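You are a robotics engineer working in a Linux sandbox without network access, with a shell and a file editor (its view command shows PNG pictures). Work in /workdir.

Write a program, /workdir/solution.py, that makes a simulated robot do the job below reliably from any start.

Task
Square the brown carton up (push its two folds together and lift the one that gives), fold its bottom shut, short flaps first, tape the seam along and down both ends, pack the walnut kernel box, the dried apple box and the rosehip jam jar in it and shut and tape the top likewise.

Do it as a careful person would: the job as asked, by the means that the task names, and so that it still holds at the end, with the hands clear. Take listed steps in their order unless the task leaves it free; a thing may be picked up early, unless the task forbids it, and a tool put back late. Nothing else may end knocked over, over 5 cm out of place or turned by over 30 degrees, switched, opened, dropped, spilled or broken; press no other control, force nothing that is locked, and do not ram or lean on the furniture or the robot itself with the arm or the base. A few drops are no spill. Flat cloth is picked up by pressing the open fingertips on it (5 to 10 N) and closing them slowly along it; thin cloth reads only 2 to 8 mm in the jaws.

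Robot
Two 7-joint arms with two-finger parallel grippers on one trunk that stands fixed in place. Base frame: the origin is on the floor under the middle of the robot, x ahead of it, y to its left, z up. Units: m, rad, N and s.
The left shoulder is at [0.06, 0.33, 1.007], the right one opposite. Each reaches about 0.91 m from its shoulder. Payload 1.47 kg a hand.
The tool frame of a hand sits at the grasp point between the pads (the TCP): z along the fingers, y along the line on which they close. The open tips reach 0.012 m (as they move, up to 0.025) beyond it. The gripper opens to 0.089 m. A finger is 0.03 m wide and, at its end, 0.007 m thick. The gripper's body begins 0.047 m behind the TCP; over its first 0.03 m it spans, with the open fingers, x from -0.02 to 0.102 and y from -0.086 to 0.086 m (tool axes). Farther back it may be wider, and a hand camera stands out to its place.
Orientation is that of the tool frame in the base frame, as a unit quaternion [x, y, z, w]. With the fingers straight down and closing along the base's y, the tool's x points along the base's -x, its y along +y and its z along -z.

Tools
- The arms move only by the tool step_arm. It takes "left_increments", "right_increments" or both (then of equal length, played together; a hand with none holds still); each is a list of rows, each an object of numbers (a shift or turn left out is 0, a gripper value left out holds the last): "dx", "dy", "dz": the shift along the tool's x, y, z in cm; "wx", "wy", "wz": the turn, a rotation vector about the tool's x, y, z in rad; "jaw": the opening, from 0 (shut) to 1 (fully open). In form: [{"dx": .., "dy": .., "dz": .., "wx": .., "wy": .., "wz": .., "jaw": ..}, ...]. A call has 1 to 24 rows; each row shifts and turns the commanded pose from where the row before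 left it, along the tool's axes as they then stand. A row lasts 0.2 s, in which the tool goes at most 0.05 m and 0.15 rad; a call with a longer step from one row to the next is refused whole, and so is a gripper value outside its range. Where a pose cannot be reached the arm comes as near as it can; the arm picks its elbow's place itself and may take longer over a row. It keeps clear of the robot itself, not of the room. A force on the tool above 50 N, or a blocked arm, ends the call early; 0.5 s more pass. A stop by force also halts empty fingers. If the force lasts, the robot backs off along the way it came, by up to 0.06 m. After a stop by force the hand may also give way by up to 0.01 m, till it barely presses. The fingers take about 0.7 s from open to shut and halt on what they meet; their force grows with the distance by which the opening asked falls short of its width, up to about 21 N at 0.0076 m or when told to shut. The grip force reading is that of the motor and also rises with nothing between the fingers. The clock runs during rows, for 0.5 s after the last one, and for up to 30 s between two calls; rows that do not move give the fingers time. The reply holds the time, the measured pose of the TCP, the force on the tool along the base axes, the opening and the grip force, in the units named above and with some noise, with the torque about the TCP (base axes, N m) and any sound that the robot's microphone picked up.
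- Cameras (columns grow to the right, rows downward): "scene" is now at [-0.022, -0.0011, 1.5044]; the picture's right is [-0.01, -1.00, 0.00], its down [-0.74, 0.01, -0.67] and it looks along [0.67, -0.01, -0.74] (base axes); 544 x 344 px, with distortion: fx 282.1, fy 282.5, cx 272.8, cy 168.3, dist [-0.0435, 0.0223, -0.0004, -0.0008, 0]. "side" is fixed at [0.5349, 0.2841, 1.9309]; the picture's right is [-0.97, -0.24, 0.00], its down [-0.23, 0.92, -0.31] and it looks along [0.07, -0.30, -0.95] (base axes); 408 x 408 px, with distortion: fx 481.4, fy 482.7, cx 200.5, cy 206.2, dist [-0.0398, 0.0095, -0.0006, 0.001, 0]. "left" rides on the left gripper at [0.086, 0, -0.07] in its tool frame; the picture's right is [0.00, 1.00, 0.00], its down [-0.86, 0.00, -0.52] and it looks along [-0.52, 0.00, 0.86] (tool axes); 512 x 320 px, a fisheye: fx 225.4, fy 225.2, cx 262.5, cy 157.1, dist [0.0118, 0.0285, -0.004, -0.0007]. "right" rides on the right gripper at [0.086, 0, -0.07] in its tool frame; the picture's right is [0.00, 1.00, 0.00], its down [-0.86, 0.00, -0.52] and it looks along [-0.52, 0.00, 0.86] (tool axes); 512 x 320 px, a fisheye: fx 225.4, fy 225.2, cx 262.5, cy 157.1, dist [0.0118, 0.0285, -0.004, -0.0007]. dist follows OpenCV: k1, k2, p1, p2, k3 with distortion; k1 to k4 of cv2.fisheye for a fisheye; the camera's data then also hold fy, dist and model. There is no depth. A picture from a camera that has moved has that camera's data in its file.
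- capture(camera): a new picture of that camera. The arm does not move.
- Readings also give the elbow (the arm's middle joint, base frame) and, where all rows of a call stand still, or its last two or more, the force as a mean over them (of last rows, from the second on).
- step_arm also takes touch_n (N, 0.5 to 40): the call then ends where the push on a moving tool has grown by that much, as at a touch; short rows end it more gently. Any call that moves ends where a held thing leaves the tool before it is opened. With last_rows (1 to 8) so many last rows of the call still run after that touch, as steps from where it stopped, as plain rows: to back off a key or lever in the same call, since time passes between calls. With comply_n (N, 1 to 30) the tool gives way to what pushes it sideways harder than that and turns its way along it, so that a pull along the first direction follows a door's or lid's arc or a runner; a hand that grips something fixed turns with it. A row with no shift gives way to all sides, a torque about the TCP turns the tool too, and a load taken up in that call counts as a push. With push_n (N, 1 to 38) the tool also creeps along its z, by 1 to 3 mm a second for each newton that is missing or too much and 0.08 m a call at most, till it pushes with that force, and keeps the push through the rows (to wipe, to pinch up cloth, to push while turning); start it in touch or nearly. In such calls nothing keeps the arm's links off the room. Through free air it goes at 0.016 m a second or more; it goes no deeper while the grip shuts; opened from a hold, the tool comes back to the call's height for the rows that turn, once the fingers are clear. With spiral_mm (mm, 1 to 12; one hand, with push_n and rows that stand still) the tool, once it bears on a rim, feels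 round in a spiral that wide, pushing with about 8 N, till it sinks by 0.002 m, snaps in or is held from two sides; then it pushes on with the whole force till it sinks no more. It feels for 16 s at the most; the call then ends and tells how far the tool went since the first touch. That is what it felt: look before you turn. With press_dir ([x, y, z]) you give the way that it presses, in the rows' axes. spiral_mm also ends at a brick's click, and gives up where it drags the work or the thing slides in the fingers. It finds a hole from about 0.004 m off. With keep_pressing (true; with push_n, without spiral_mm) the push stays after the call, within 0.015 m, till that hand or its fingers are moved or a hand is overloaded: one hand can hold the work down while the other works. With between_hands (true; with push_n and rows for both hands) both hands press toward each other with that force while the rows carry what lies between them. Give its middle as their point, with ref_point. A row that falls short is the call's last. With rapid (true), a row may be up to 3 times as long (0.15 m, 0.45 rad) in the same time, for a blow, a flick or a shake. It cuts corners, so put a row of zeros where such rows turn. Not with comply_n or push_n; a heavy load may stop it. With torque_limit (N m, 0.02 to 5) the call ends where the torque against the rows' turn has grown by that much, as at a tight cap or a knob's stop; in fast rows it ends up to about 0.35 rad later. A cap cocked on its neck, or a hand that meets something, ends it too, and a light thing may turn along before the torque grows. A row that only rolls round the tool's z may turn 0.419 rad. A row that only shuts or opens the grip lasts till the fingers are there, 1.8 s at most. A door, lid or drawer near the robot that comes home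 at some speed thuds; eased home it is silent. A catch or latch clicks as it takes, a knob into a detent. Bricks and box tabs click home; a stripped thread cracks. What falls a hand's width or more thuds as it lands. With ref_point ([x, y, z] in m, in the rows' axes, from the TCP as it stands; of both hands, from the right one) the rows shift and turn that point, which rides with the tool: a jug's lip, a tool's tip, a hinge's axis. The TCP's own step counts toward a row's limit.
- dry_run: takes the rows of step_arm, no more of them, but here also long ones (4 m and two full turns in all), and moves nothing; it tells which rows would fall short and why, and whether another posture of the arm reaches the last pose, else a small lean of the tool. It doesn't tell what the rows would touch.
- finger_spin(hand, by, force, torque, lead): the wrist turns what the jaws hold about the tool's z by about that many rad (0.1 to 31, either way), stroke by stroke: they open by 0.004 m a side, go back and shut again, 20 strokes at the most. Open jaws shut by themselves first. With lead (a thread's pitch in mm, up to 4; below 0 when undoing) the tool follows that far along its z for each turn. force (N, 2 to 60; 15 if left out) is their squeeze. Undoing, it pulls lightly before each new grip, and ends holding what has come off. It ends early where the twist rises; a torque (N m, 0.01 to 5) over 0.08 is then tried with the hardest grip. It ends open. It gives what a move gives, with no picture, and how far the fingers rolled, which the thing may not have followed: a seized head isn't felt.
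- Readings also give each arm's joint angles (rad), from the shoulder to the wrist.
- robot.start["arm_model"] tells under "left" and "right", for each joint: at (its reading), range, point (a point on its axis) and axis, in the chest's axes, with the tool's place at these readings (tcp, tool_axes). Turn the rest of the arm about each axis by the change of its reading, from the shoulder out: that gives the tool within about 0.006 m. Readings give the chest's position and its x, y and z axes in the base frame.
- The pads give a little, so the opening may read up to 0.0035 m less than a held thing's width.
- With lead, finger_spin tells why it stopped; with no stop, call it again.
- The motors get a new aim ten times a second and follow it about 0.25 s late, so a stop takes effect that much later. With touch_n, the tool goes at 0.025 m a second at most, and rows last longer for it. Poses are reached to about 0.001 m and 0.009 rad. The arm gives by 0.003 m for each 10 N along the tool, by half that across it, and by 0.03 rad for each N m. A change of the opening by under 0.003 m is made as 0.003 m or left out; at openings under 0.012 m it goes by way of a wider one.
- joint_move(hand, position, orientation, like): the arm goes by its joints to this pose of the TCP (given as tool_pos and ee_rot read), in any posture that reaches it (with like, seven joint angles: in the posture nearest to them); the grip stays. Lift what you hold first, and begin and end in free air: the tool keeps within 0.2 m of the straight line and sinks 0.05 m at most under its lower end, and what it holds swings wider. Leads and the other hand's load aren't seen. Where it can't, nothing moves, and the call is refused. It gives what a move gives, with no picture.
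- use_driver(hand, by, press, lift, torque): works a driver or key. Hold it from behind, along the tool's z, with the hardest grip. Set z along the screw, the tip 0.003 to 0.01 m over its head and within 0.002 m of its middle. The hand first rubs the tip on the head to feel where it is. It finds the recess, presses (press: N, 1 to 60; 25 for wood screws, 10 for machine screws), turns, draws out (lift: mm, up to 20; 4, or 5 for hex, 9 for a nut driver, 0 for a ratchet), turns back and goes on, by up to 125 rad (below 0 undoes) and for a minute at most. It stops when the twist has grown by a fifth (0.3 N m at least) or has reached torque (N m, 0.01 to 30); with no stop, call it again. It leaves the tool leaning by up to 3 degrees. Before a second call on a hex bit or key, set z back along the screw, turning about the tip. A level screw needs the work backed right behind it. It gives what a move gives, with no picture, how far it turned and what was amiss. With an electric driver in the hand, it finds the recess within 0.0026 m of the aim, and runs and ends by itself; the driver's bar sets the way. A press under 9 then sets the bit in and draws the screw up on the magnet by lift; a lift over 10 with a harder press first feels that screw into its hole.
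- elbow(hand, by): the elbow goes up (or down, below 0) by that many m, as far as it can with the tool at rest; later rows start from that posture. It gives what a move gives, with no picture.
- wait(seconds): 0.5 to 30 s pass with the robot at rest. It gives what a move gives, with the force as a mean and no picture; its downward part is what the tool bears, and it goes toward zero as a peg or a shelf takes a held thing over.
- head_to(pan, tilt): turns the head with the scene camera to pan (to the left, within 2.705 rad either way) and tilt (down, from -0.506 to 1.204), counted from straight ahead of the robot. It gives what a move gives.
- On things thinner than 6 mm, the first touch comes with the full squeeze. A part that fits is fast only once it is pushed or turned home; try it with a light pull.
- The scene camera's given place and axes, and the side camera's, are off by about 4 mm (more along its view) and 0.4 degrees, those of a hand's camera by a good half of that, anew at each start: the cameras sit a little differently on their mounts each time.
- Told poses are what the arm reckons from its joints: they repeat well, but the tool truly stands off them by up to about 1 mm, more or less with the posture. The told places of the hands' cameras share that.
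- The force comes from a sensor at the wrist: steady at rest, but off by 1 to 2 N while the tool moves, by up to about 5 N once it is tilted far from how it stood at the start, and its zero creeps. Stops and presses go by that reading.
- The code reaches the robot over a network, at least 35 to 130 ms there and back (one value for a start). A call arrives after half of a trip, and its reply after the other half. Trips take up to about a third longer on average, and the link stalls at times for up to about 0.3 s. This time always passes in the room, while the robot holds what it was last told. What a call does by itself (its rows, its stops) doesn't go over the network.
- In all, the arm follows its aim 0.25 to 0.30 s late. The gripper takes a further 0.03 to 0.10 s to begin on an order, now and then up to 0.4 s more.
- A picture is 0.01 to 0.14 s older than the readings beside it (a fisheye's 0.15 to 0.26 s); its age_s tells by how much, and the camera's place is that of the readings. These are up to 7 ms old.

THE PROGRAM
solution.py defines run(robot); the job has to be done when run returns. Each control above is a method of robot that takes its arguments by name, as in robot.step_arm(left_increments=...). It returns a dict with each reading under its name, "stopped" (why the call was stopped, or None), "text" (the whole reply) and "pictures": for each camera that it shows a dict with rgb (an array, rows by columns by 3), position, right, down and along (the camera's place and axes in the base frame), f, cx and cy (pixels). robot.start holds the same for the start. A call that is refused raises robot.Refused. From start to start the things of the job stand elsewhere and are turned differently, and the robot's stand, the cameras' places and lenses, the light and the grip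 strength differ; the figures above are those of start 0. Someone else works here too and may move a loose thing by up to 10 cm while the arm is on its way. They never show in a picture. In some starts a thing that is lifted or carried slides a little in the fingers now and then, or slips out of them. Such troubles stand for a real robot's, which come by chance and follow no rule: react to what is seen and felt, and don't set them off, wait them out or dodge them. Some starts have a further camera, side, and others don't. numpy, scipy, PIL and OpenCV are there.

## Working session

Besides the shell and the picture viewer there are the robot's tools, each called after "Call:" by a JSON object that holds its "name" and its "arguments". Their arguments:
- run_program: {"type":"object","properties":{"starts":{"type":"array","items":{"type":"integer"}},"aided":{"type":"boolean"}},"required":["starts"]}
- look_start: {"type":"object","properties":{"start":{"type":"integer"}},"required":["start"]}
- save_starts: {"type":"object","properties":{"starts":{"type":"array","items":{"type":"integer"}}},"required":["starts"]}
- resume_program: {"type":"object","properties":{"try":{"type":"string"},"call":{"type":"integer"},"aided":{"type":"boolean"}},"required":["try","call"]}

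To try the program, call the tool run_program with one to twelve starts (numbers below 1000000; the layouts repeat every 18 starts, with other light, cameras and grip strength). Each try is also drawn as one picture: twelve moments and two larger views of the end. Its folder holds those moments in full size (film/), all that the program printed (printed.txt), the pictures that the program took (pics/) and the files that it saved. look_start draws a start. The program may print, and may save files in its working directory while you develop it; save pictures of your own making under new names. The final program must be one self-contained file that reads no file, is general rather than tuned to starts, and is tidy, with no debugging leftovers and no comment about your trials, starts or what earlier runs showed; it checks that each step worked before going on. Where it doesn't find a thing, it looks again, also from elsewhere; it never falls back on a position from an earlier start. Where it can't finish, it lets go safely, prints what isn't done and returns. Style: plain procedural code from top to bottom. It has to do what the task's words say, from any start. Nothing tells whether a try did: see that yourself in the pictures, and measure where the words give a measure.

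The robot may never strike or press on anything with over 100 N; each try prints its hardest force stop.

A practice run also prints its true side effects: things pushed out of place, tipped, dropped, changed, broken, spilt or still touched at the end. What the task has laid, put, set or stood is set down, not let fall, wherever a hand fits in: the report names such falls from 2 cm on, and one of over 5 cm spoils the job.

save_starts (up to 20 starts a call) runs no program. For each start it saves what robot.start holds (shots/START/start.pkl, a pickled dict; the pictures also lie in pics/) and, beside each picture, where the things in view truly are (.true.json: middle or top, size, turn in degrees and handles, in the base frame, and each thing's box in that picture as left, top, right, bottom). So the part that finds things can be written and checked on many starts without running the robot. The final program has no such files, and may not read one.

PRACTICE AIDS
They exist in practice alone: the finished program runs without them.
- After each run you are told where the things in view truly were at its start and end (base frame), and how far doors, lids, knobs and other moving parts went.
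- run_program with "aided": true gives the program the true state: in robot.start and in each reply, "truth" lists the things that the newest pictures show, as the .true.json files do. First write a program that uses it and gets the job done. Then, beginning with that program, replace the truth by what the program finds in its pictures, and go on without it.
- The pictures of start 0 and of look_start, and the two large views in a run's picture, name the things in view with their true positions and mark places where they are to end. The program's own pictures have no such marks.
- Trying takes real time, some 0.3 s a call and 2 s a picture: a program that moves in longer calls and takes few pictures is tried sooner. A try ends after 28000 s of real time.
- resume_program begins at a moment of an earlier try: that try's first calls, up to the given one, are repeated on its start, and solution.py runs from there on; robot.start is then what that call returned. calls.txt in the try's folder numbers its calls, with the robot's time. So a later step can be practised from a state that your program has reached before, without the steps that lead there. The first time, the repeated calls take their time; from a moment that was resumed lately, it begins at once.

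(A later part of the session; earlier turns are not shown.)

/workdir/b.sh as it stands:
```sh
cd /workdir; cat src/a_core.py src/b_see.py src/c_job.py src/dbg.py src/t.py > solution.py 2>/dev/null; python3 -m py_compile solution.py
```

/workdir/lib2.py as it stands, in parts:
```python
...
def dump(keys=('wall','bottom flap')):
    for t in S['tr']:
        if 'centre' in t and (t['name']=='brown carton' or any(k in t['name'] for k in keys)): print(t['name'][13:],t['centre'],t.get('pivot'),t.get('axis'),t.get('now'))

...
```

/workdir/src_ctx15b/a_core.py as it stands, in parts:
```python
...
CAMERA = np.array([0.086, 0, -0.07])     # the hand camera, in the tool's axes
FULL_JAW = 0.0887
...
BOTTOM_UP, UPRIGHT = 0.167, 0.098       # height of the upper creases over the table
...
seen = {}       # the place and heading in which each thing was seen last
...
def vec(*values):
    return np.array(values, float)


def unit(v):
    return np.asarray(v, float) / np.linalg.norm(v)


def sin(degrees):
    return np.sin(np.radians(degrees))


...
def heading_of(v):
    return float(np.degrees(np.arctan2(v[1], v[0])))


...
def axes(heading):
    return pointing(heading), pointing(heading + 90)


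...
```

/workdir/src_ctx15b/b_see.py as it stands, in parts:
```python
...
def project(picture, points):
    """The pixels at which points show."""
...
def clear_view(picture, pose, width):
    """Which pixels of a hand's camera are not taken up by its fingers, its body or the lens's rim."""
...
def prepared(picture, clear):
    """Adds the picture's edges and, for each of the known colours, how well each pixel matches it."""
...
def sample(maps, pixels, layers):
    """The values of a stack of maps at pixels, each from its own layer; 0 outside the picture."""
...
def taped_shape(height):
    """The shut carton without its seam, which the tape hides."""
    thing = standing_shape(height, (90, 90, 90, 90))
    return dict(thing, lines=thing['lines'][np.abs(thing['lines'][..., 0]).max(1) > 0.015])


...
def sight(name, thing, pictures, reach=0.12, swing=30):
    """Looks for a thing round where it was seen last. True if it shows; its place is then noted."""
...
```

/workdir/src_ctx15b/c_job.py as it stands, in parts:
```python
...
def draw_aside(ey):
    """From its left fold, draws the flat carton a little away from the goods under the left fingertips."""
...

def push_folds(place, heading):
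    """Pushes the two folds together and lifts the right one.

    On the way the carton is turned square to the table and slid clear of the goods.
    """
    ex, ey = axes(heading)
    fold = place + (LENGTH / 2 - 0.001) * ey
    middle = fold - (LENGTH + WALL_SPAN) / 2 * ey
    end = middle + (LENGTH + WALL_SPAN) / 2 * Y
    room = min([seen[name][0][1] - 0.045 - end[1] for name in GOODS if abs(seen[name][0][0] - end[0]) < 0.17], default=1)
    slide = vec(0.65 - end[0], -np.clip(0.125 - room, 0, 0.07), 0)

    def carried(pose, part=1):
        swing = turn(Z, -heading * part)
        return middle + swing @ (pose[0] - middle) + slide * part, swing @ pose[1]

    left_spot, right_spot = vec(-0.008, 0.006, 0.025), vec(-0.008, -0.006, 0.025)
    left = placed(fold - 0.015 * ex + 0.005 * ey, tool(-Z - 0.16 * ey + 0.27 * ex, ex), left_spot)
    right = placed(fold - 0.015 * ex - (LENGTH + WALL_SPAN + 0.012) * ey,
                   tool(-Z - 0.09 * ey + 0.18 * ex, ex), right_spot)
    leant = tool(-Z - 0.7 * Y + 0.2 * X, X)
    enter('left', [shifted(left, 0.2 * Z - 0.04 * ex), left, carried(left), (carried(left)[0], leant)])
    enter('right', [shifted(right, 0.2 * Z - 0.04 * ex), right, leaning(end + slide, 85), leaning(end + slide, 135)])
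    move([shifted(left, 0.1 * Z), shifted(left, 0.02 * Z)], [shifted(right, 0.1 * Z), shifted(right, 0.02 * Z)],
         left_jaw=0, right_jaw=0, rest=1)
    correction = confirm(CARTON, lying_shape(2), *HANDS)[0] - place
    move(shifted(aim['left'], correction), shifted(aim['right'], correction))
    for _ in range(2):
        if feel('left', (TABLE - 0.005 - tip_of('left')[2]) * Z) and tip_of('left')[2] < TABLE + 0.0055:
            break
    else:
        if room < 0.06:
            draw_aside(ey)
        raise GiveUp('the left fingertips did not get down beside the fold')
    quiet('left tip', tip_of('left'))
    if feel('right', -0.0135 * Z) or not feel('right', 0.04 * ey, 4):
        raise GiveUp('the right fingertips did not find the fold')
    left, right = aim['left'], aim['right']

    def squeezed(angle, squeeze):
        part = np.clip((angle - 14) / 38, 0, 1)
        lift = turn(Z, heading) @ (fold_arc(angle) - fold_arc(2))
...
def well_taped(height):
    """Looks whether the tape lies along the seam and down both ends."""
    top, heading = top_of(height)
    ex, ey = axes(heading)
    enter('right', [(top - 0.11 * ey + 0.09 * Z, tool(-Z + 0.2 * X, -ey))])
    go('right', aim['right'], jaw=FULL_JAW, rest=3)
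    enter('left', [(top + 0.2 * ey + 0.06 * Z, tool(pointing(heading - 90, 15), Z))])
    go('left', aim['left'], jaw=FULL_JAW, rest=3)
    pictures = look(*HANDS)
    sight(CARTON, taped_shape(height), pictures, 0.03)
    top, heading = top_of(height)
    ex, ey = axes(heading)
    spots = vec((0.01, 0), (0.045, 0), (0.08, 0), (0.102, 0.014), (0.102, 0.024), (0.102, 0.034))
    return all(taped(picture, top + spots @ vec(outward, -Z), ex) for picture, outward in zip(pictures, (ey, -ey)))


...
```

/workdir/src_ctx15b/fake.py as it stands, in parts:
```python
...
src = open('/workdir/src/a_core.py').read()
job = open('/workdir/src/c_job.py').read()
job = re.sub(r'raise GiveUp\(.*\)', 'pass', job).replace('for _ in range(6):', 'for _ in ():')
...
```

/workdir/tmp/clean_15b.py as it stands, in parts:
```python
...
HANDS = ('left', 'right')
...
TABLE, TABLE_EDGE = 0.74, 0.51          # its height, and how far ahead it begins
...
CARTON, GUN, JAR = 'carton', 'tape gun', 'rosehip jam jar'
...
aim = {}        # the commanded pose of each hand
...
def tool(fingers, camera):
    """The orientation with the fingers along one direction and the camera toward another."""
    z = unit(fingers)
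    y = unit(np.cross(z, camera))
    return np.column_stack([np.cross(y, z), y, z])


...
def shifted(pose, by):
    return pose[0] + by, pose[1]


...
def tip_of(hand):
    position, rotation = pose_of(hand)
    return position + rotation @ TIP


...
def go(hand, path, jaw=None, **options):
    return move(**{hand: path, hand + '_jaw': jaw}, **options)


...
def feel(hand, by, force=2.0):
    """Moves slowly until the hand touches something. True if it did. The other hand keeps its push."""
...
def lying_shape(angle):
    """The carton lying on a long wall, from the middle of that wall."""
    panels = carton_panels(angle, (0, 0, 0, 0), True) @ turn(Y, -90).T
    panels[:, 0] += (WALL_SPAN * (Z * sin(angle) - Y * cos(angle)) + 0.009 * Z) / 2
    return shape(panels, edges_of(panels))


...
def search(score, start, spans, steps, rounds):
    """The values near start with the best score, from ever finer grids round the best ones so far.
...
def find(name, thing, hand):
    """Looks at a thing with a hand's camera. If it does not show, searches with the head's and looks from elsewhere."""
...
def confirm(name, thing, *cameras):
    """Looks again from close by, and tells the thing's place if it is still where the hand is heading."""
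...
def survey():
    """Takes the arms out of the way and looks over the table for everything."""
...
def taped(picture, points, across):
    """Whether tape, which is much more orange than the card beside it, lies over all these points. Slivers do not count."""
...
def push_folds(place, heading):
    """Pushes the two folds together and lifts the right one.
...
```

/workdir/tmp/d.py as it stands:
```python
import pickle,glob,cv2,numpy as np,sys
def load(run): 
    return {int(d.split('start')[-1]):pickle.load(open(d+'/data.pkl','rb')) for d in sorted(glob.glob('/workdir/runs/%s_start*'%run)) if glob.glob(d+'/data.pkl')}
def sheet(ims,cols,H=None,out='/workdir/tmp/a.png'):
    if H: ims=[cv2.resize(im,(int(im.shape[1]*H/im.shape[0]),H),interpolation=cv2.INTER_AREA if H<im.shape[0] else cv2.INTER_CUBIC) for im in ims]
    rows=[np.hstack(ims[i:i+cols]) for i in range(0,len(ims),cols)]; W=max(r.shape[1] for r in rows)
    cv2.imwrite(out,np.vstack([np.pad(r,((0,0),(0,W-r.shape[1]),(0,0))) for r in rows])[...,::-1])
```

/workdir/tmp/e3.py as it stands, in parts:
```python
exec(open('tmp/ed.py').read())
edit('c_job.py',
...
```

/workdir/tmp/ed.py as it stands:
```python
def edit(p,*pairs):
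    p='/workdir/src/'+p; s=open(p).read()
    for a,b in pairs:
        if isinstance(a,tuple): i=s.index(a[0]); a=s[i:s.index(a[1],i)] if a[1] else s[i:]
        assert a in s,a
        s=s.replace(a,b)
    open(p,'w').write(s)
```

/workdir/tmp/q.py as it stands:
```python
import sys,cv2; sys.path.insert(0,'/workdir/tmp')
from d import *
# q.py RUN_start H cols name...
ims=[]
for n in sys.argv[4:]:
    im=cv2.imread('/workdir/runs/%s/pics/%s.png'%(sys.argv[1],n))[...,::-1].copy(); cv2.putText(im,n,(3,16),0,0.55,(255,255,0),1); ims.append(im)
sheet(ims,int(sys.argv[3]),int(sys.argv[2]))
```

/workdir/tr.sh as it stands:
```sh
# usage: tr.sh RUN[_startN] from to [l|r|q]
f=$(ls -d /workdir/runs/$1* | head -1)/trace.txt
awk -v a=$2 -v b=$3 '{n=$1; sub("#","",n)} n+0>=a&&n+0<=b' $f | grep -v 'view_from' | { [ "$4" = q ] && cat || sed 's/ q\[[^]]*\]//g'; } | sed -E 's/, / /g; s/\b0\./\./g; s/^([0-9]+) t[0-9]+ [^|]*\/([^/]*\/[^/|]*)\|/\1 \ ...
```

```bash
cd /workdir; cat > src/t.py <<'E'
@guarded
def run(robot):
    survey()
    push_folds(*find(CARTON, lying_shape(2), 'right'))
E
sh b.sh; python3 tmp/q.py 125_start110 480 1 030_left
```

```text
(no output)
```

Call:
{"name": "run_program", "arguments": {"starts": [110,111], "aided": true}}

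```text
start 110: the program ran to its end; ended at 45 s after 28 calls; force stops 0; side effects: parcel left is still touched; picture: runs/126_start110/film.png
truly, at the start (base frame, m): walnut kernel box middle [0.598, 0.237, 0.769], turned 0.0 degrees; brown carton inside top [0.632, -0.13, 0.813], turned -90.0 degrees; dried apple box middle [0.598, 0.142, 0.767], turned 5.0 degrees; rosehip jam jar middle [0.598, 0.329, 0.781], turned 10.0 degrees; produce board middle [0.598, 0.234, 0.744], turned 0.0 degrees; brown carton front bottom flap middle [0.591, -0.13, 0.742], turned to 0.0 degrees (shut 90.0, open 0.0); brown carton left bottom flap middle [0.595, -0.1, 0.748], turned to 0.0 degrees (shut 90.0, open 0.0); brown carton back bottom flap middle [0.591, -0.27, 0.751], turned to 0.0 degrees (shut 90.0, open 0.0); brown carton left wall middle [0.674, -0.1, 0.748], turned to 2.0 degrees (shut 90.0, open 0.0); brown carton back wall middle [0.674, -0.27, 0.751], turned to 178.0 degrees (shut 90.0, open 0.0); brown carton left top flap middle [0.754, -0.1, 0.748], turned to 0.0 degrees (shut 90.0, open 0.0); brown carton front top flap middle [0.758, -0.13, 0.742], turned to 0.0 degrees (shut 90.0, open 0.0); brown carton back top flap middle [0.758, -0.27, 0.751], turned to 0.0 degrees (shut 90.0, open 0.0)
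truly, at the end (base frame, m): brown carton middle [0.675, -0.13, 0.742], turned -90.0 degrees; walnut kernel box middle [0.598, 0.237, 0.769], turned 0.0 degrees; brown carton inside top [0.633, -0.13, 0.813], turned -90.0 degrees; dried apple box middle [0.598, 0.142, 0.767], turned 5.0 degrees; rosehip jam jar middle [0.598, 0.329, 0.781], turned 10.0 degrees; brown carton left wall middle [0.675, -0.1, 0.748], turned to 2.0 degrees (shut 90.0, open 0.0); brown carton right wall middle [0.674, -0.301, 0.744], turned to 2.0 degrees (shut 90.0, open 0.0); brown carton left bottom flap middle [0.595, -0.1, 0.748], turned to 0.0 degrees (shut 90.0, open 0.0); blue tape gun middle [0.719, -0.46, 0.769], turned 0.0 degrees; brown carton left top flap middle [0.755, -0.1, 0.748], turned to 0.0 degrees (shut 90.0, open 0.0); brown carton back wall middle [0.674, -0.27, 0.751], turned to 178.0 degrees (shut 90.0, open 0.0); brown carton front bottom flap middle [0.591, -0.13, 0.742], turned to 0.0 degrees (shut 90.0, open 0.0); brown carton right top flap middle [0.754, -0.301, 0.744], turned to -0.0 degrees (shut 90.0, open 0.0); brown carton back bottom flap middle [0.591, -0.27, 0.751], turned to 0.0 degrees (shut 90.0, open 0.0); brown carton front top flap middle [0.758, -0.131, 0.742], turned to 0.0 degrees (shut 90.0, open 0.0); brown carton back top flap middle [0.758, -0.27, 0.751], turned to 0.0 degrees (shut 90.0, open 0.0)
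truly, parts that move: brown carton front bottom flap turns from 90 (shut) to 0 (open) degrees: 0 at the start, 0 to 0 on the way, 0 at the end; brown carton left bottom flap turns from 90 (shut) to 0 (open) degrees: 0 at the start, 0 to 0 on the way, 0 at the end; brown carton back bottom flap turns from 90 (shut) to 0 (open) degrees: 0 at the start, 0 to 0 on the way, 0 at the end; brown carton left wall turns from 90 (shut) to 0 (open) degrees: 2 at the start, 2 to 2 on the way, 2 at the end; brown carton back wall turns from 90 (shut) to 0 (open) degrees: 178 at the start, 178 to 178 on the way, 178 at the end; brown carton left top flap turns from 90 (shut) to 0 (open) degrees: 0 at the start, 0 to 0 on the way, 0 at the end; brown carton front top flap turns from 90 (shut) to 0 (open) degrees: 0 at the start, 0 to 0 on the way, 0 at the end; brown carton back top flap turns from 90 (shut) to 0 (open) degrees: 0 at the start, 0 to 0 on the way, 0 at the end
#28 GIVEUP the left fingertips did not get down beside the fold

start 111: the program ran to its end; ended at 48 s after 30 calls; force stops 0; side effects: parcel left is still touched; picture: runs/126_start111/film.png
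truly, at the start (base frame, m): brown carton middle [0.642, -0.224, 0.742], turned -78.0 degrees; walnut kernel box middle [0.756, 0.144, 0.769], turned -5.0 degrees; brown carton inside top [0.601, -0.232, 0.813], turned -78.0 degrees; dried apple box middle [0.747, 0.05, 0.767], turned 1.0 degrees; rosehip jam jar middle [0.764, 0.236, 0.781], turned 5.0 degrees; brown carton back bottom flap middle [0.588, -0.378, 0.751], turned to 0.0 degrees (shut 90.0, open 0.0); brown carton front bottom flap middle [0.56, -0.241, 0.742], turned to 0.0 degrees (shut 90.0, open 0.0); brown carton left bottom flap middle [0.558, -0.21, 0.748], turned to 0.0 degrees (shut 90.0, open 0.0); brown carton back wall middle [0.67, -0.361, 0.751], turned to 178.0 degrees (shut 90.0, open 0.0); brown carton left wall middle [0.636, -0.194, 0.748], turned to 2.0 degrees (shut 90.0, open 0.0); brown carton back top flap middle [0.752, -0.344, 0.751], turned to 0.0 degrees (shut 90.0, open 0.0); brown carton left top flap middle [0.714, -0.178, 0.748], turned to 0.0 degrees (shut 90.0, open 0.0); brown carton front top flap middle [0.724, -0.207, 0.742], turned to 0.0 degrees (shut 90.0, open 0.0); blue tape gun middle [0.722, -0.545, 0.769], turned 18.0 degrees
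truly, at the end (base frame, m): brown carton middle [0.642, -0.224, 0.742], turned -78.0 degrees; walnut kernel box middle [0.756, 0.144, 0.769], turned -5.0 degrees; brown carton inside top [0.601, -0.232, 0.813], turned -78.0 degrees; dried apple box middle [0.747, 0.05, 0.767], turned 1.0 degrees; rosehip jam jar middle [0.764, 0.236, 0.781], turned 5.0 degrees; blue tape gun middle [0.722, -0.545, 0.769], turned 18.0 degrees; brown carton left wall middle [0.636, -0.194, 0.748], turned to 2.0 degrees (shut 90.0, open 0.0); brown carton left bottom flap middle [0.558, -0.21, 0.748], turned to 0.0 degrees (shut 90.0, open 0.0); brown carton right wall middle [0.676, -0.391, 0.744], turned to 2.0 degrees (shut 90.0, open 0.0); brown carton left top flap middle [0.714, -0.178, 0.748], turned to 0.0 degrees (shut 90.0, open 0.0); brown carton back wall middle [0.67, -0.361, 0.751], turned to 178.0 degrees (shut 90.0, open 0.0); brown carton front bottom flap middle [0.56, -0.241, 0.742], turned to 0.0 degrees (shut 90.0, open 0.0); brown carton right top flap middle [0.754, -0.375, 0.744], turned to -0.0 degrees (shut 90.0, open 0.0); brown carton back bottom flap middle [0.588, -0.378, 0.751], turned to 0.0 degrees (shut 90.0, open 0.0); brown carton front top flap middle [0.724, -0.207, 0.742], turned to 0.0 degrees (shut 90.0, open 0.0); brown carton back top flap middle [0.752, -0.344, 0.751], turned to 0.0 degrees (shut 90.0, open 0.0)
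truly, parts that move: brown carton back bottom flap turns from 90 (shut) to 0 (open) degrees: 0 at the start, 0 to 0 on the way, 0 at the end; brown carton front bottom flap turns from 90 (shut) to 0 (open) degrees: 0 at the start, 0 to 0 on the way, 0 at the end; brown carton left bottom flap turns from 90 (shut) to 0 (open) degrees: 0 at the start, 0 to 0 on the way, 0 at the end; brown carton back wall turns from 90 (shut) to 0 (open) degrees: 178 at the start, 178 to 178 on the way, 178 at the end; brown carton left wall turns from 90 (shut) to 0 (open) degrees: 2 at the start, 2 to 2 on the way, 2 at the end; brown carton back top flap turns from 90 (shut) to 0 (open) degrees: 0 at the start, 0 to 0 on the way, 0 at the end; brown carton left top flap turns from 90 (shut) to 0 (open) degrees: 0 at the start, 0 to 0 on the way, 0 at the end; brown carton front top flap turns from 90 (shut) to 0 (open) degrees: 0 at the start, 0 to 0 on the way, 0 at the end
#30 GIVEUP the left fingertips did not get down beside the fold
```

```bash
cd /workdir; sh tr.sh 126_start110 12 40 l; sh tr.sh 126_start111 14 40 l; grep -h "left tip" runs/*/trace.txt | awk '{print $NF}' | tr -d ']' | sort | uniq -c
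```

```text
12 t16 survey:898 | [.447 .603 .996] F[.1 .1 .0] w0.0889 
#13 see survey carton (.682 -.129 -0) q0.32 moved 71  
#13 see survey tape gun (.671 -.470 -1) q1.11 moved 50 err -3 8 -1.5 
#13 see survey walnut kernel box (.603 .235 3) q0.99 moved 153 err 5 -2 3.4 
#13 see survey dried apple box (.606 .141 6) q0.89 moved 125 err 7 -2 1.3 
#13 see survey rosehip jam jar (.598 .326 0) q1.00 moved 220 err -0 -4 .0 
16 look:1941/look:560 | [.447 .603 .996] F[.0 -.1 .1] w0.0889 
#17 see find carton (.674 -.132 -0) q0.40 moved 8  
18 t28 push_folds:996 | [.581 .456 .971] F[.3 -.1 -.3] w0.0889 
19 t29 push_folds:996 | [.652 .237 .96] F[.5 .1 .2] w0.0889 
20 t32 push_folds:996 | [.621 -.016 .965] F[.2 .2 -.3] w0.0889 
21 t33 push_folds:997 | [.621 -.017 .965] F[.0 .3 -.1] w0.0889 
22 t36 push_folds:998 | [.661 -.017 .785] F[.1 .4 .2] w0.0000 
23 look:1941/look:560 | [.661 -.017 .785] F[.2 .5 .1] w0.0000 
#25 see push_folds/confirm carton (.674 -.139 -0) q0.21 moved 7 err 0 -8 -.4 
26 t42 push_folds:1001 | [.662 -.024 .785] F[.1 .1 -.1] w0.0000 
27 t44 push_folds:1003 | [.661 -.024 .774] F[.6 -.1 1.0] w0.0000 
28 t45 push_folds:1003 | [.661 -.024 .774] F[.1 .3 1.3] w0.0000 
#14 see survey carton (.662 -.214 11) q0.36 moved 23 err 22 6 -1.3 
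#14 see survey tape gun (.698 -.562 14) q1.19 moved 46 err 16 11 -3.8 
#14 see survey walnut kernel box (.775 .154 -3) q1.10 moved 45 err 18 12 1.6 
#14 see survey dried apple box (.771 .060 -1) q1.08 moved 98 err 24 11 -2.3 
#14 see survey rosehip jam jar (.778 .247 0) q0.88 moved 109 err 14 12 -.0 
17 look:1941/look:560 | [.447 .603 .995] F[.4 .1 -.1] w0.0888 
#18 see find carton (.641 -.221 11) q0.40 moved 22 err 0 3 -.6 
19 t29 push_folds:996 | [.562 .48 .982] F[.3 .3 -.5] w0.0888 
20 t31 push_folds:996 | [.635 .302 .973] F[.0 -.3 -.3] w0.0888 
21 t33 push_folds:996 | [.641 .092 .967] F[.0 .2 -.3] w0.0888 
22 t34 push_folds:996 | [.567 -.119 .965] F[.2 -.5 -.6] w0.0888 
23 t35 push_folds:997 | [.566 -.12 .965] F[.3 -.3 -.3] w0.0888 
24 t38 push_folds:998 | [.605 -.112 .785] F[.4 -.2 -.5] w0.0000 
25 look:1941/look:560 | [.605 -.112 .785] F[.4 -.4 -.6] w0.0000 
#27 see push_folds/confirm carton (.641 -.231 12) q0.18 moved 10 err -2 -6 .0 
28 t45 push_folds:1001 | [.605 -.121 .785] F[.2 -.4 -.4] w0.0000 
29 t47 push_folds:1003 | [.605 -.121 .773] F[.3 .0 .7] w0.0000 
30 t48 push_folds:1003 | [.605 -.121 .773] F[.2 .0 .9] w0.0000 
      1 0.742
      6 0.743
     27 0.744
      6 0.745
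```

```bash
cd /workdir; python3 - <<'E'
import glob,re
rows={}
for f in sorted(glob.glob('runs/*/trace.txt')):
    n=int(f.split('/')[1].split('_')[0])
    if n<60: continue
    t=open(f).read()
    a=re.search(r'see (?:square_up/)?find carton \(.*?\) q(\S+) moved (\S+)(?: err (\S+) (\S+) (\S+))?',t); b=re.search(r'push_folds/confirm carton \(.*?\) q(\S+) moved (\S+)(?: err (\S+) (\S+) (\S+))?',t)
    if a and b: rows[f.split('_start')[1].split('/')[0]]=(a.groups(),b.groups())
for k,v in rows.items(): print(k,*[x or '' for x in v[0]],'|',*[x or '' for x in v[1]], end=' ;; ')
E
python3 tmp/p.py 126 110 23 25 320 2; cat tmp/p.py | head -30; cat tmp/d.py | head -40
```

```text
43 0.37 15 -2 2 0.4 | 0.28 4 2 1 -0.1 ;; 44 0.39 15 -1 1 -0.3 | 0.29 3 -1 -2 -0.7 ;; 45 0.39 11 3 0 -0.5 | 0.34 2 3 -1 -0.7 ;; 46 0.41 12 -2 2 0.4 | 0.33 5 3 2 0.2 ;; 47 0.37 7    | 0.29 4 4 -2 -0.2 ;; 48 0.39 19    | 0.30 2 -2 -2 0.6 ;; 49 0.37 12 0 0 0.5 | 0.34 1 2 -0 0.5 ;; 50 0.38 12    | 0.30 2 -0 2 0.7 ;; 51 0.42 3 0 2 -0.3 | 0.29 3 3 0 0.2 ;; 52 0.46 10 3 -1 -0.2 | 0.31 2 2 1 0.2 ;; 53 0.40 16    | 0.31 3 3 1 -1.1 ;; 54 0.32 8 3 0 -0.2 | 0.26 2 5 2 0.2 ;; 55 0.38 12 3 -2 -0.0 | 0.31 0 3 -2 0.2 ;; 56 0.40 8    | 0.31 4 1 1 0.0 ;; 57 0.40 19 5 4 -0.8 | 0.31 5 -0 2 -0.6 ;; 58 0.39 9 4 -1 -0.6 | 0.29 2 2 -2 -0.2 ;; 59 0.39 20    | 0.32 2 0 -1 0.2 ;; 60 0.32 7 -3 5 -0.1 | 0.25 8 3 -0 -0.7 ;; 61 0.40 4    | 0.32 2 1 -1 0.4 ;; 62 0.36 16 4 4 -0.3 | 0.26 6 4 -2 -0.7 ;; 63 0.32 1 3 2 -0.3 | 0.22 9 -4 7 1.0 ;; 64 0.41 6    | 0.30 1 1 -1 0.9 ;; 65 0.41 6 2 2 0.5 | 0.26 3 5 -0 -1.5 ;; 66 0.34 9 1 -0 0.6 | 0.31 1 0 -1 0.8 ;; 67 0.43 8 2 1 0.0 | 0.27 4 2 -3 0.0 ;; 68 0.34 6 -0 3 0.1 | 0.28 3 -2 -0 1.1 ;; 69 0.41 11 3 -1 -0.0 | 0.31 2 2 -2 0.2 ;; 70 0.40 12 -1 2 0.2 | 0.32 3 1 1 0.4 ;; 71 0.39 16 -1 2 -0.6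 | 0.27 2 1 2 -0.2 ;; 72 0.37 6    | 0.29 7 3 -1 -0.4 ;; 73 0.36 14 -3 4 -0.0 | 0.29 8 3 -2 -0.9 ;; 74 0.37 13    | 0.24 3 1 -3 -0.4 ;; 79 0.39 13 -1 3 0.4 | 0.29 4 2 2 -0.1 ;; 80 0.41 5 -3 1 -0.5 | 0.25 2 -2 3 -0.1 ;; 82 0.35 6    | 0.27 1 -1 -1 0.2 ;; 100 0.35 2    | 0.32 2 2 1 0.0 ;; 103 0.39 10 -1 3 0.5 | 0.26 4 -1 -2 0.5 ;; 110 0.40 8    | 0.21 7 0 -8 -0.4 ;; 111 0.40 22 0 3 -0.6 | 0.18 10 -2 -6 0.0 ;; import sys; sys.path.insert(0,'/workdir/tmp')
from d import *
# usage: p.py RUN START fromN toN H cols [tag]
D=load(sys.argv[1])[int(sys.argv[2])]; a,b,H,cols=map(int,sys.argv[3:7]); tag=sys.argv[7] if len(sys.argv)>7 else ''
ims=[]
for x in D:
    if a<=x['n']<=b and tag in x['tag']:
        for c,p in x['pics'].items():
            im=p['rgb'].copy(); cv2.putText(im,'%d %s %s'%(x['n'],c,x['tag'][-34:]),(3,16),0,0.55,(255,255,0),1); ims.append(im)
sheet(ims,cols,H)
import pickle,glob,cv2,numpy as np,sys
def load(run): 
    return {int(d.split('start')[-1]):pickle.load(open(d+'/data.pkl','rb')) for d in sorted(glob.glob('/workdir/runs/%s_start*'%run)) if glob.glob(d+'/data.pkl')}
def sheet(ims,cols,H=None,out='/workdir/tmp/a.png'):
    if H: ims=[cv2.resize(im,(int(im.shape[1]*H/im.shape[0]),H),interpolation=cv2.INTER_AREA if H<im.shape[0] else cv2.INTER_CUBIC) for im in ims]
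    rows=[np.hstack(ims[i:i+cols]) for i in range(0,len(ims),cols)]; W=max(r.shape[1] for r in rows)
    cv2.imwrite(out,np.vstack([np.pad(r,((0,0),(0,W-r.shape[1]),(0,0))) for r in rows])[...,::-1])
```

View /workdir/tmp/a.png

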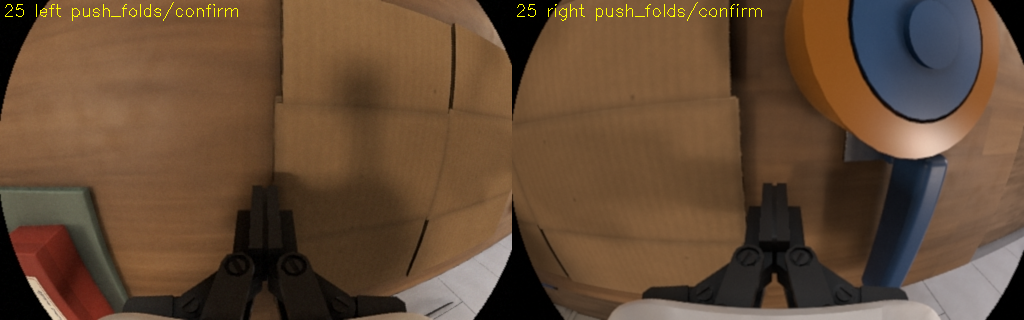

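```bash
cd /workdir; cat > tmp/e1.py <<'E'
exec(open('tmp/ed.py').read())
edit('c_job.py',
("""def push_folds(place, heading):""",
'''def beside_fold(ey, tries):
    """Lowers the left fingertips on to the table. Each time the carton's edge is in the way, they go farther out."""
    for outward in (0, 0, 0.006, 0.006)[:tries]:
        if outward:
            go('left', [shifted(aim['left'], 0.004 * Z), shifted(aim['left'], 0.004 * Z + outward * ey)], rest=1)
        if feel('left', (TABLE - 0.005 - tip_of('left')[2]) * Z) and tip_of('left')[2] < TABLE + 0.0055:
            return True
    return False


def push_folds(place, heading):'''),
("fold - 0.015 * ex + 0.005 * ey, tool(-Z - 0.16", "fold - 0.015 * ex + 0.006 * ey, tool(-Z - 0.16"),
("correction = confirm(CARTON, lying_shape(2), *HANDS)[0] - place\n", "correction = (confirm(CARTON, lying_shape(2), *HANDS)[0] - place) / 2\n"),
("""    for _ in range(2):
        if feel('left', (TABLE - 0.005 - tip_of('left')[2]) * Z) and tip_of('left')[2] < TABLE + 0.0055:
            break
    else:
        if room < 0.06:
            draw_aside(ey)
""", """    crowded = room < 0.06
    if not beside_fold(ey, 2 if crowded else 4):
        if crowded:
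            draw_aside(ey)
"""))
E
python3 tmp/e1.py; cat runs/125_start105/printed.txt; python3 tmp/q.py 125_start105 320 2 516_left 517_right 616_left 617_right 715_left 716_right
```

```text
Taping again, because the tape has a gap.
Taping again, because the tape has a gap.
Taping again, because the tape has a gap.
Stopping, because the tape does not lie along the seam and down both ends. Not done: taping the top.
```

View /workdir/tmp/a.png

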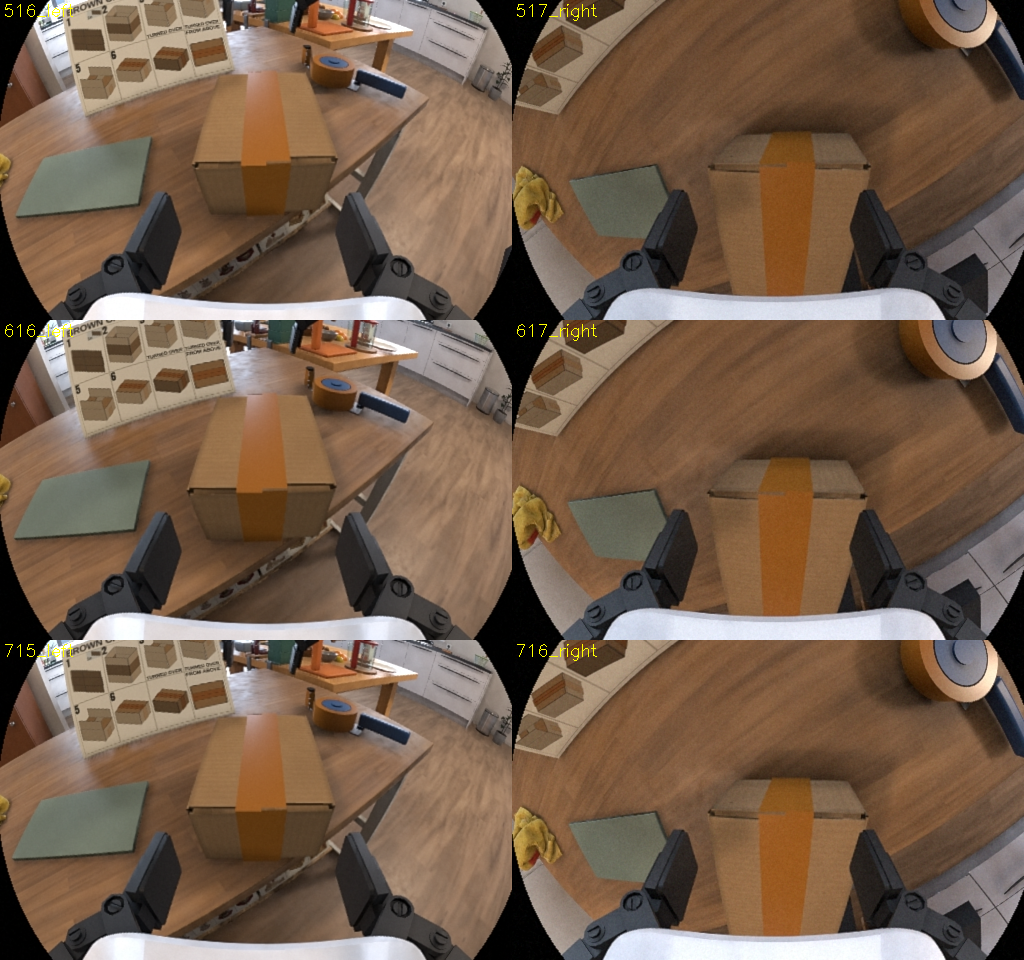

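```bash
cd /workdir; cat tmp/ends.py; cat runs/125_start105/pics/516_left.json | tr -d ' \n'; echo; ls tmp/*.py | tr '\n' ' '; grep -h "^#[0-9]* tape \[" runs/*/trace.txt | wc -l
```

```text
import sys,cv2,glob,os,numpy as np
rows=[]
for d in sorted(glob.glob('/workdir/runs/%s_start*'%sys.argv[1]),key=lambda d:int(d.split('start')[-1])):
    names=sorted(os.path.basename(p)[:-4] for p in glob.glob(d+'/pics/*.png'))
    pairs=[(a,b) for a,b in zip(names,names[1:]) if a.endswith('left') and b.endswith('right') and int(b[:3])==int(a[:3])+1]
    if len(sys.argv)>2: print(d,[a[:3] for a,b in pairs])
    if len(pairs)<9: continue
    ims=[]
    for n in (*pairs[-8],*pairs[-1]):
        im=cv2.imread('%s/pics/%s.png'%(d,n))[0:270,130:400]; im=cv2.resize(im,(160,160),interpolation=cv2.INTER_AREA)
        im=np.clip(im*min(2.0,110/np.median(im)),0,255).astype(np.uint8); ims.append(im)
    cv2.putText(ims[0],d.split('start')[-1],(3,16),0,0.55,(0,255,255),1)
    rows.append(np.hstack(ims))
if len(rows)%2: rows.append(0*rows[0])
cv2.imwrite('/workdir/tmp/a.png',np.vstack([np.hstack(rows[i:i+2]) for i in range(0,len(rows),2)]))
{"position":[0.4148,-0.0444,0.9984],"right":[-0.6059,-0.7956,-0.0018],"down":[-0.5735,0.4383,-0.6921],"along":[0.5514,-0.4183,-0.7219],"f":225.4,"cx":262.5,"cy":157.1,"fy":225.2,"dist":[0.0118,0.0285,-0.004,-0.0007],"model":"fisheye","age_s":0.186}
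tmp/b_see_old.py tmp/c1.py tmp/c2.py tmp/clean_13b.py tmp/clean_14a.py tmp/clean_15a.py tmp/clean_15b.py tmp/col.py tmp/d.py tmp/e.py tmp/e1.py tmp/e2.py tmp/e3.py tmp/e4.py tmp/e5.py tmp/e6.py tmp/e7.py tmp/ed.py tmp/ends.py tmp/f1.py tmp/f10.py tmp/f12.py tmp/f13.py tmp/f14.py tmp/f15.py tmp/f2.py tmp/f3.py tmp/f4.py tmp/f5.py tmp/f6.py tmp/f7.py tmp/f8.py tmp/f9.py tmp/fit.py tmp/g.py tmp/g1.py tmp/g12.py tmp/g13.py tmp/g2.py tmp/g3.py tmp/g4.py tmp/g5.py tmp/g6.py tmp/g7.py tmp/g8.py tmp/h.py tmp/h2.py tmp/lay.py tmp/m.py tmp/mont.py tmp/o.py tmp/o1.py tmp/p.py tmp/p1.py tmp/p2.py tmp/q.py tmp/s1.py tmp/tl.py tmp/tl2.py tmp/truth.py tmp/v.py tmp/v1.py tmp/v10.py tmp/v2.py tmp/v3.py tmp/v4.py tmp/v5.py tmp/v6.py tmp/v7.py tmp/v8.py tmp/v9.py tmp/vis.py 143
```

```bash
cd /workdir; cat > tmp/tp1.py <<'E'
import sys,glob,os,json,pickle,cv2,numpy as np
from multiprocessing import Pool
exec(open('src/a_core.py').read()+open('src/b_see.py').read())
def quiet(*a): pass
note=quiet
def rd(d,n):
    p=json.load(open('%s/pics/%s.json'%(d,n)))
    for k in ('position','right','down','along'): p[k]=np.array(p[k])
    p['rgb']=cv2.imread('%s/pics/%s.png'%(d,n))[...,::-1].copy()
    y=p['right']; z=unit(0.86*p['along']-0.52*p['down']); R=np.column_stack([np.cross(y,z),y,z])
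    return p,(p['position']-R@CAMERA,R)
def one(d):
    out=[]
    names=sorted(os.path.basename(p)[:-4] for p in glob.glob(d+'/pics/*.png'))
    for a,b in zip(names,names[1:]):
        if not(a.endswith('left') and b.endswith('right') and int(b[:3])==int(a[:3])+1): continue
        (L,pl),(R,pr)=rd(d,a),rd(d,b)
        if abs(pl[1][2,2]+sin(15))>0.02 or abs(pl[1][2,1])>0.02: continue
        ex=unit(-L['right']*(1,1,0)); h=heading_of(ex); ex,ey=axes(h); top=pl[0]-0.2*ey-0.06*Z
        if np.linalg.norm(pr[0]-(top-0.11*ey+0.09*Z))>0.006: continue
        height=BOTTOM_UP if top[2]>0.87 else UPRIGHT
        pics=[prepared(p,clear_view(p,q,FULL_JAW)) for p,q in ((L,pl),(R,pr))]
        seen[CARTON]=np.r_[top[:2],TABLE],h
        sight(CARTON,taped_shape(height),pics,0.03)
        out.append(dict(run=os.path.basename(d),name=a,pics=[L,R],place=seen[CARTON][0],heading=seen[CARTON][1],height=height,moved=np.linalg.norm(seen[CARTON][0][:2]-top[:2])))
    return out
if __name__=='__main__':
    ds=[d for d in sorted(glob.glob('runs/*_start*')) if int(os.path.basename(d).split('_')[0])>=60]
    with Pool(6) as P: res=sum(P.map(one,ds),[])
    pickle.dump(res,open('tmp/tapes.pkl','wb')); print(len(res))
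E
nproc; time OMP_NUM_THREADS=1 python3 tmp/tp1.py
cat > tmp/tp2.py <<'E'
import pickle,cv2,numpy as np
exec(open('src/a_core.py').read()+open('src/b_see.py').read())
np.set_printoptions(precision=2,suppress=True,linewidth=200)
res=pickle.load(open('tmp/tapes.pkl','rb'))
spots = vec((0.01, 0), (0.045, 0), (0.08, 0), (0.102, 0.014), (0.102, 0.024), (0.102, 0.034))
rows=[]
for r in res:
    top=r['place']+r['height']*Z; ex,ey=axes(r['heading']); v=[]
    for picture,outward in zip(r['pics'],(ey,-ey)):
        points=top+spots@vec(outward,-Z)
        log = np.log(cv2.blur(picture['rgb'].astype(np.float32), (3, 3)) + 3)
        orange = cv2.morphologyEx(log[..., 0] - log[..., 2], cv2.MORPH_CLOSE, np.ones((7, 7)))[..., None]
        on, beside = [sample(orange, project(picture, vec(points + aside, points - aside)), 0) for aside in (0.01 * ex, 0.05 * ex)]
        v+=list(on.min(0)-beside.mean(0))
    rows.append((min(v),r['run'],r['name'],np.array(v),r['moved']))
rows.sort(key=lambda r:r[0])
for r in rows[:26]: print(*r[1:4],'%.0f'%(1000*r[4]))
print(np.percentile([r[3] for r in rows],[2,10,50],axis=0))
E
python3 tmp/tp2.py
```

```text
2
156
078_start54 239_left [0.63 0.75 0.85 1.09 0.04 0.   0.82 0.79 0.68 0.91 0.93 0.88] 4
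063_start44 234_left [0.5  0.58 0.66 1.05 1.07 1.02 0.35 0.01 0.77 1.   1.01 1.  ] 7
086_start55 622_left [0.77 0.84 0.88 0.34 0.03 0.34 0.83 0.75 0.6  0.68 1.05 1.02] 3
121_start103 325_left [0.08 0.31 0.53 1.06 1.03 1.02 0.85 0.85 0.79 0.96 0.98 0.96] 11
125_start105 715_left [0.08 0.31 0.52 0.97 0.98 0.96 0.78 0.79 0.71 0.93 0.93 0.9 ] 3
125_start105 616_left [0.1  0.33 0.53 0.91 0.92 0.91 0.77 0.8  0.77 0.93 0.91 0.89] 2
125_start105 516_left [0.1  0.31 0.53 0.88 0.95 0.93 0.83 0.79 0.72 0.91 0.91 0.95] 9
079_start58 527_left [0.32 0.5  0.7  1.14 1.11 1.05 0.88 0.82 0.7  0.12 0.54 1.11] 3
121_start103 719_left [0.15 0.37 0.54 1.11 1.12 1.12 0.81 0.82 0.77 0.99 0.99 0.99] 9
124_start103 521_left [0.16 0.35 0.53 1.03 1.01 0.98 0.81 0.82 0.72 0.99 0.99 0.98] 7
125_start105 230_left [0.16 0.37 0.55 0.94 0.93 0.93 0.85 0.81 0.72 0.89 0.94 0.93] 5
121_start103 425_left [0.16 0.39 0.58 1.07 1.08 1.11 0.83 0.85 0.76 0.97 0.98 0.98] 7
124_start103 235_left [0.21 0.42 0.59 0.97 0.95 0.95 0.88 0.85 0.76 0.99 1.02 1.02] 8
072_start49 523_left [0.23 0.43 0.64 1.09 1.08 1.08 0.84 0.83 0.74 0.99 0.98 0.97] 8
095_start83 513_left [0.25 0.42 0.62 1.16 1.14 1.09 0.87 0.82 0.71 1.   0.99 0.99] 13
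093_start67 522_left [0.26 0.47 0.65 1.09 1.05 1.06 0.83 0.81 0.71 1.03 1.03 1.03] 5
095_start83 226_left [0.26 0.48 0.67 1.15 1.11 1.1  0.9  0.89 0.74 0.99 0.99 0.99] 5
072_start53 496_left [0.28 0.49 0.66 1.06 1.07 1.04 0.81 0.73 0.56 0.99 0.97 0.97] 10
093_start67 236_left [0.29 0.47 0.66 1.04 1.01 1.   0.89 0.88 0.7  1.01 1.03 1.03] 8
121_start101 229_left [0.29 0.49 0.6  1.07 1.15 1.08 0.89 0.83 0.76 0.94 0.99 1.01] 5
125_start112 234_left [0.29 0.51 0.63 1.09 1.07 1.11 0.9  0.9  0.77 1.03 1.01 1.01] 3
106_start92 229_left [0.3  0.46 0.63 1.05 1.04 1.04 0.82 0.81 0.78 0.99 1.01 1.03] 5
072_start49 232_left [0.3  0.49 0.66 1.04 1.06 1.05 0.9  0.86 0.75 1.01 1.   0.98] 3
125_start112 527_left [0.3  0.49 0.65 0.96 0.98 1.   0.85 0.83 0.75 1.02 1.01 1.01] 4
095_start77 231_left [0.31 0.51 0.68 1.05 1.06 1.04 0.85 0.79 0.68 0.98 0.98 0.98] 2
121_start101 521_left [0.31 0.49 0.67 1.15 1.12 1.11 0.86 0.84 0.77 0.97 1.02 1.  ] 1
[[0.11 0.33 0.53 0.91 0.91 0.9  0.77 0.72 0.57 0.48 0.78 0.87]
 [0.29 0.47 0.64 0.95 0.93 0.92 0.8  0.75 0.6  0.75 0.92 0.91]
 [0.55 0.69 0.78 1.03 1.01 1.01 0.84 0.8  0.68 0.97 0.98 0.97]]
real	2m52.430s
user	4m55.700s
sys	0m17.431s
```

```bash
cd /workdir; sed -i 's/^spots = .*/S=[vec((0.055,0),(0.08,0),(0.102, 0.014), (0.102, 0.024), (0.102, 0.034)),vec((-0.025,0),(-0.015,0),(0.015,0),(0.045,0),(0.08,0),(0.102, 0.014), (0.102, 0.024), (0.102, 0.034))]/; s/for picture,outward in zip(r\[.pics.\],(ey,-ey))/for picture,outward,spots in zip(r["pics"],(ey,-ey),S)/; s/rows\[:26\]/rows[:12]/' tmp/tp2.py; python3 tmp/tp2.py
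```

```text
078_start54 239_left [0.8  0.85 1.09 0.04 0.   0.78 0.8  0.81 0.79 0.68 0.91 0.93 0.88] 4
063_start44 234_left [0.61 0.66 1.05 1.07 1.02 0.81 0.85 0.01 0.01 0.77 1.   1.01 1.  ] 7
086_start55 622_left [0.88 0.88 0.34 0.03 0.34 0.79 0.81 0.82 0.75 0.6  0.68 1.05 1.02] 3
079_start58 527_left [0.58 0.7  1.14 1.11 1.05 0.78 0.82 0.88 0.82 0.7  0.12 0.54 1.11] 3
121_start103 325_left [0.34 0.53 1.06 1.03 1.02 0.79 0.83 0.84 0.85 0.79 0.96 0.98 0.96] 11
125_start105 516_left [0.36 0.53 0.88 0.95 0.93 0.76 0.79 0.81 0.79 0.72 0.91 0.91 0.95] 9
125_start105 715_left [0.37 0.52 0.97 0.98 0.96 0.67 0.69 0.79 0.79 0.71 0.93 0.93 0.9 ] 3
125_start105 616_left [0.39 0.53 0.91 0.92 0.91 0.7  0.7  0.77 0.8  0.77 0.93 0.91 0.89] 2
124_start103 521_left [0.41 0.53 1.03 1.01 0.98 0.72 0.74 0.84 0.82 0.72 0.99 0.99 0.98] 7
125_start105 230_left [0.41 0.55 0.94 0.93 0.93 0.8  0.79 0.85 0.81 0.72 0.89 0.94 0.93] 5
121_start103 719_left [0.44 0.54 1.11 1.12 1.12 0.72 0.76 0.82 0.82 0.77 0.99 0.99 0.99] 9
096_start82 643_left [0.88 0.85 0.91 0.94 0.92 0.79 0.79 0.8  0.77 0.57 0.45 0.97 0.94] 8
[[0.39 0.53 0.91 0.91 0.9  0.69 0.72 0.77 0.72 0.57 0.48 0.78 0.87]
 [0.53 0.64 0.95 0.93 0.92 0.74 0.76 0.8  0.75 0.6  0.75 0.92 0.91]
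 [0.72 0.78 1.03 1.01 1.01 0.8  0.82 0.84 0.8  0.68 0.97 0.98 0.97]]
```

```bash
cd /workdir; cat > tmp/e2.py <<'E'
exec(open('tmp/ed.py').read())
edit('c_job.py',
("""    spots = vec((0.01, 0), (0.045, 0), (0.08, 0), (0.102, 0.014), (0.102, 0.024), (0.102, 0.034))
    return all(taped(picture, top + spots @ vec(outward, -Z), ex) for picture, outward in zip(pictures, (ey, -ey)))
""", """    tail = [(0.102, 0.014), (0.102, 0.024), (0.102, 0.034)]
    return all(taped(picture, top + vec(*[(along, 0) for along in seam], *tail) @ vec(outward, -Z), ex)
               for picture, outward, seam in zip(pictures, (ey, -ey), ((0.055, 0.08), (-0.02, 0.015, 0.045, 0.08))))
"""),
('''    """Looks whether the tape lies along the seam and down both ends."""
''','''    """Looks whether the tape lies along the seam and down both ends.

    The middle of the seam is judged from above, as it gleams when seen at a slant.
    """
'''))
E
python3 tmp/e2.py; python3 - <<'E'
import glob,re,collections,numpy as np
Q=collections.defaultdict(dict)
for f in sorted(glob.glob('/workdir/runs/*/trace.txt')):
    run=f.split('/')[3]
    if int(run.split('_')[0])<60: continue
    c=collections.Counter()
    for m in re.finditer(r'see (\S+) (.*?) \(.*?\) q(\S+) moved (\S+)',open(f).read()):
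        k='/'.join(m[1].split('/')[-2:])+' '+m[2][:6]; c[k]+=1
        if 'shut_flaps carton' in k or k.startswith('shut_flaps c'): k='shut_flaps%d'%(c[k]%2)
        Q[k][run.split('_')[1],c[k]]=(float(m[3]),float(m[4]))
for k,v in sorted(Q.items()):
    a=np.array(list(v.values()))
    if len(a)>8: print(k,len(a),'q',np.sort(a[:,0])[:4],'med',np.median(a[:,0]),'moved',np.sort(a[:,1])[-4:])
E
```

```text
drag/confirm rosehi 12 q [1.1  1.11 1.11 1.11] med 1.12 moved [1. 1. 2. 2.]
drop_cycle carton 9 q [0.34 0.36 0.36 0.37] med 0.42 moved [ 1.  4.  6. 10.]
hold_open/confirm carton 63 q [0.24 0.24 0.25 0.25] med 0.3 moved [14. 14. 14. 15.]
lay_gun_back/confirm tape g 34 q [1.43 1.43 1.47 1.48] med 1.56 moved [ 6. 22. 24. 24.]
pack/look_inside carton 165 q [0.26 0.26 0.26 0.27] med 0.33 moved [6. 6. 7. 7.]
pack/look_inside dried  70 q [1.14 1.16 1.16 1.17] med 1.31 moved [10. 10. 12. 16.]
pack/look_inside rosehi 34 q [1.07 1.07 1.07 1.08] med 1.1949999999999998 moved [12. 13. 14. 16.]
pack/look_inside walnut 70 q [0.87 0.96 0.97 0.98] med 1.14 moved [ 9. 11. 12. 13.]
pick_up/confirm dried  42 q [1.15 1.17 1.2  1.27] med 1.48 moved [5. 5. 6. 7.]
pick_up/confirm rosehi 30 q [0.78 0.83 0.9  0.9 ] med 1.1 moved [ 7.  8.  9. 10.]
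pick_up/confirm walnut 38 q [0.77 0.78 1.03 1.05] med 1.455 moved [5. 5. 6. 6.]
pick_up/find dried  47 q [1.24 1.26 1.35 1.39] med 1.59 moved [ 6.  8.  8. 12.]
pick_up/find rosehi 35 q [0.79 0.85 0.85 0.93] med 1.06 moved [6. 7. 7. 9.]
pick_up/find walnut 40 q [1.26 1.26 1.26 1.27] med 1.49 moved [14. 16. 16. 23.]
pick_up/room_wanted dried  45 q [1.07 1.12 1.18 1.24] med 1.43 moved [14. 15. 15. 29.]
pick_up/room_wanted rosehi 86 q [0.55 0.58 0.58 0.58] med 0.905 moved [17. 19. 20. 21.]
pinch/confirm dried  44 q [0.8  0.83 0.88 0.89] med 1.3250000000000002 moved [4. 4. 6. 6.]
pinch/confirm rosehi 36 q [0.73 0.78 0.79 0.87] med 1.09 moved [5. 5. 6. 7.]
pinch/confirm walnut 35 q [0.7  0.71 0.77 0.9 ] med 1.29 moved [4. 4. 5. 5.]
push_folds/confirm carton 43 q [0.18 0.21 0.22 0.24] med 0.29 moved [ 8.  8.  9. 10.]
shut_flaps/confirm carton 71 q [0.18 0.19 0.21 0.21] med 0.25 moved [ 8.  8.  9. 11.]
shut_flaps0 37 q [0.24 0.28 0.29 0.29] med 0.34 moved [ 9. 10. 10. 11.]
shut_flaps1 38 q [0.21 0.22 0.23 0.23] med 0.26 moved [15. 16. 20. 22.]
square_up carton 37 q [0.33 0.33 0.34 0.34] med 0.38 moved [12. 12. 13. 13.]
square_up/find carton 40 q [0.32 0.32 0.32 0.33] med 0.39 moved [16. 19. 19. 20.]
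stand_carton carton 37 q [0.28 0.28 0.29 0.3 ] med 0.37 moved [5. 5. 5. 7.]
stand_carton/confirm carton 37 q [0.34 0.34 0.34 0.35] med 0.42 moved [8. 8. 8. 9.]
survey carton 39 q [0.25 0.26 0.27 0.28] med 0.31 moved [81. 82. 86. 88.]
survey dried  39 q [0.66 0.69 0.77 0.81] med 0.96 moved [177. 179. 182. 198.]
survey rosehi 39 q [0.58 0.63 0.65 0.65] med 0.79 moved [186. 217. 220. 220.]
survey tape g 39 q [0.97 0.99 1.   1.  ] med 1.09 moved [ 99. 123. 130. 145.]
survey walnut 39 q [0.63 0.69 0.7  0.78] med 0.91 moved [117. 150. 153. 154.]
take_gun/confirm tape g 92 q [1.28 1.28 1.29 1.3 ] med 1.48 moved [8. 8. 8. 8.]
take_gun/find tape g 74 q [0.61 0.63 1.47 1.5 ] med 1.6 moved [19. 19. 22. 24.]
take_gun/find_gun tape g 12 q [1.56 1.57 1.57 1.59] med 1.625 moved [ 2.  8.  9. 29.]
tape/check_tape carton 26 q [0.15 0.17 0.18 0.19] med 0.215 moved [ 8.  9.  9. 11.]
tape/run_tape carton 63 q [0.18 0.23 0.24 0.24] med 0.36 moved [10. 10. 11. 28.]
tape/well_taped carton 41 q [0.19 0.19 0.19 0.2 ] med 0.28 moved [ 8.  8.  9. 15.]
turn_over carton 33 q [0.22 0.22 0.22 0.22] med 0.26 moved [ 7.  7.  9. 10.]
turn_over/confirm carton 34 q [0.37 0.39 0.39 0.4 ] med 0.45 moved [5. 5. 7. 7.]
```

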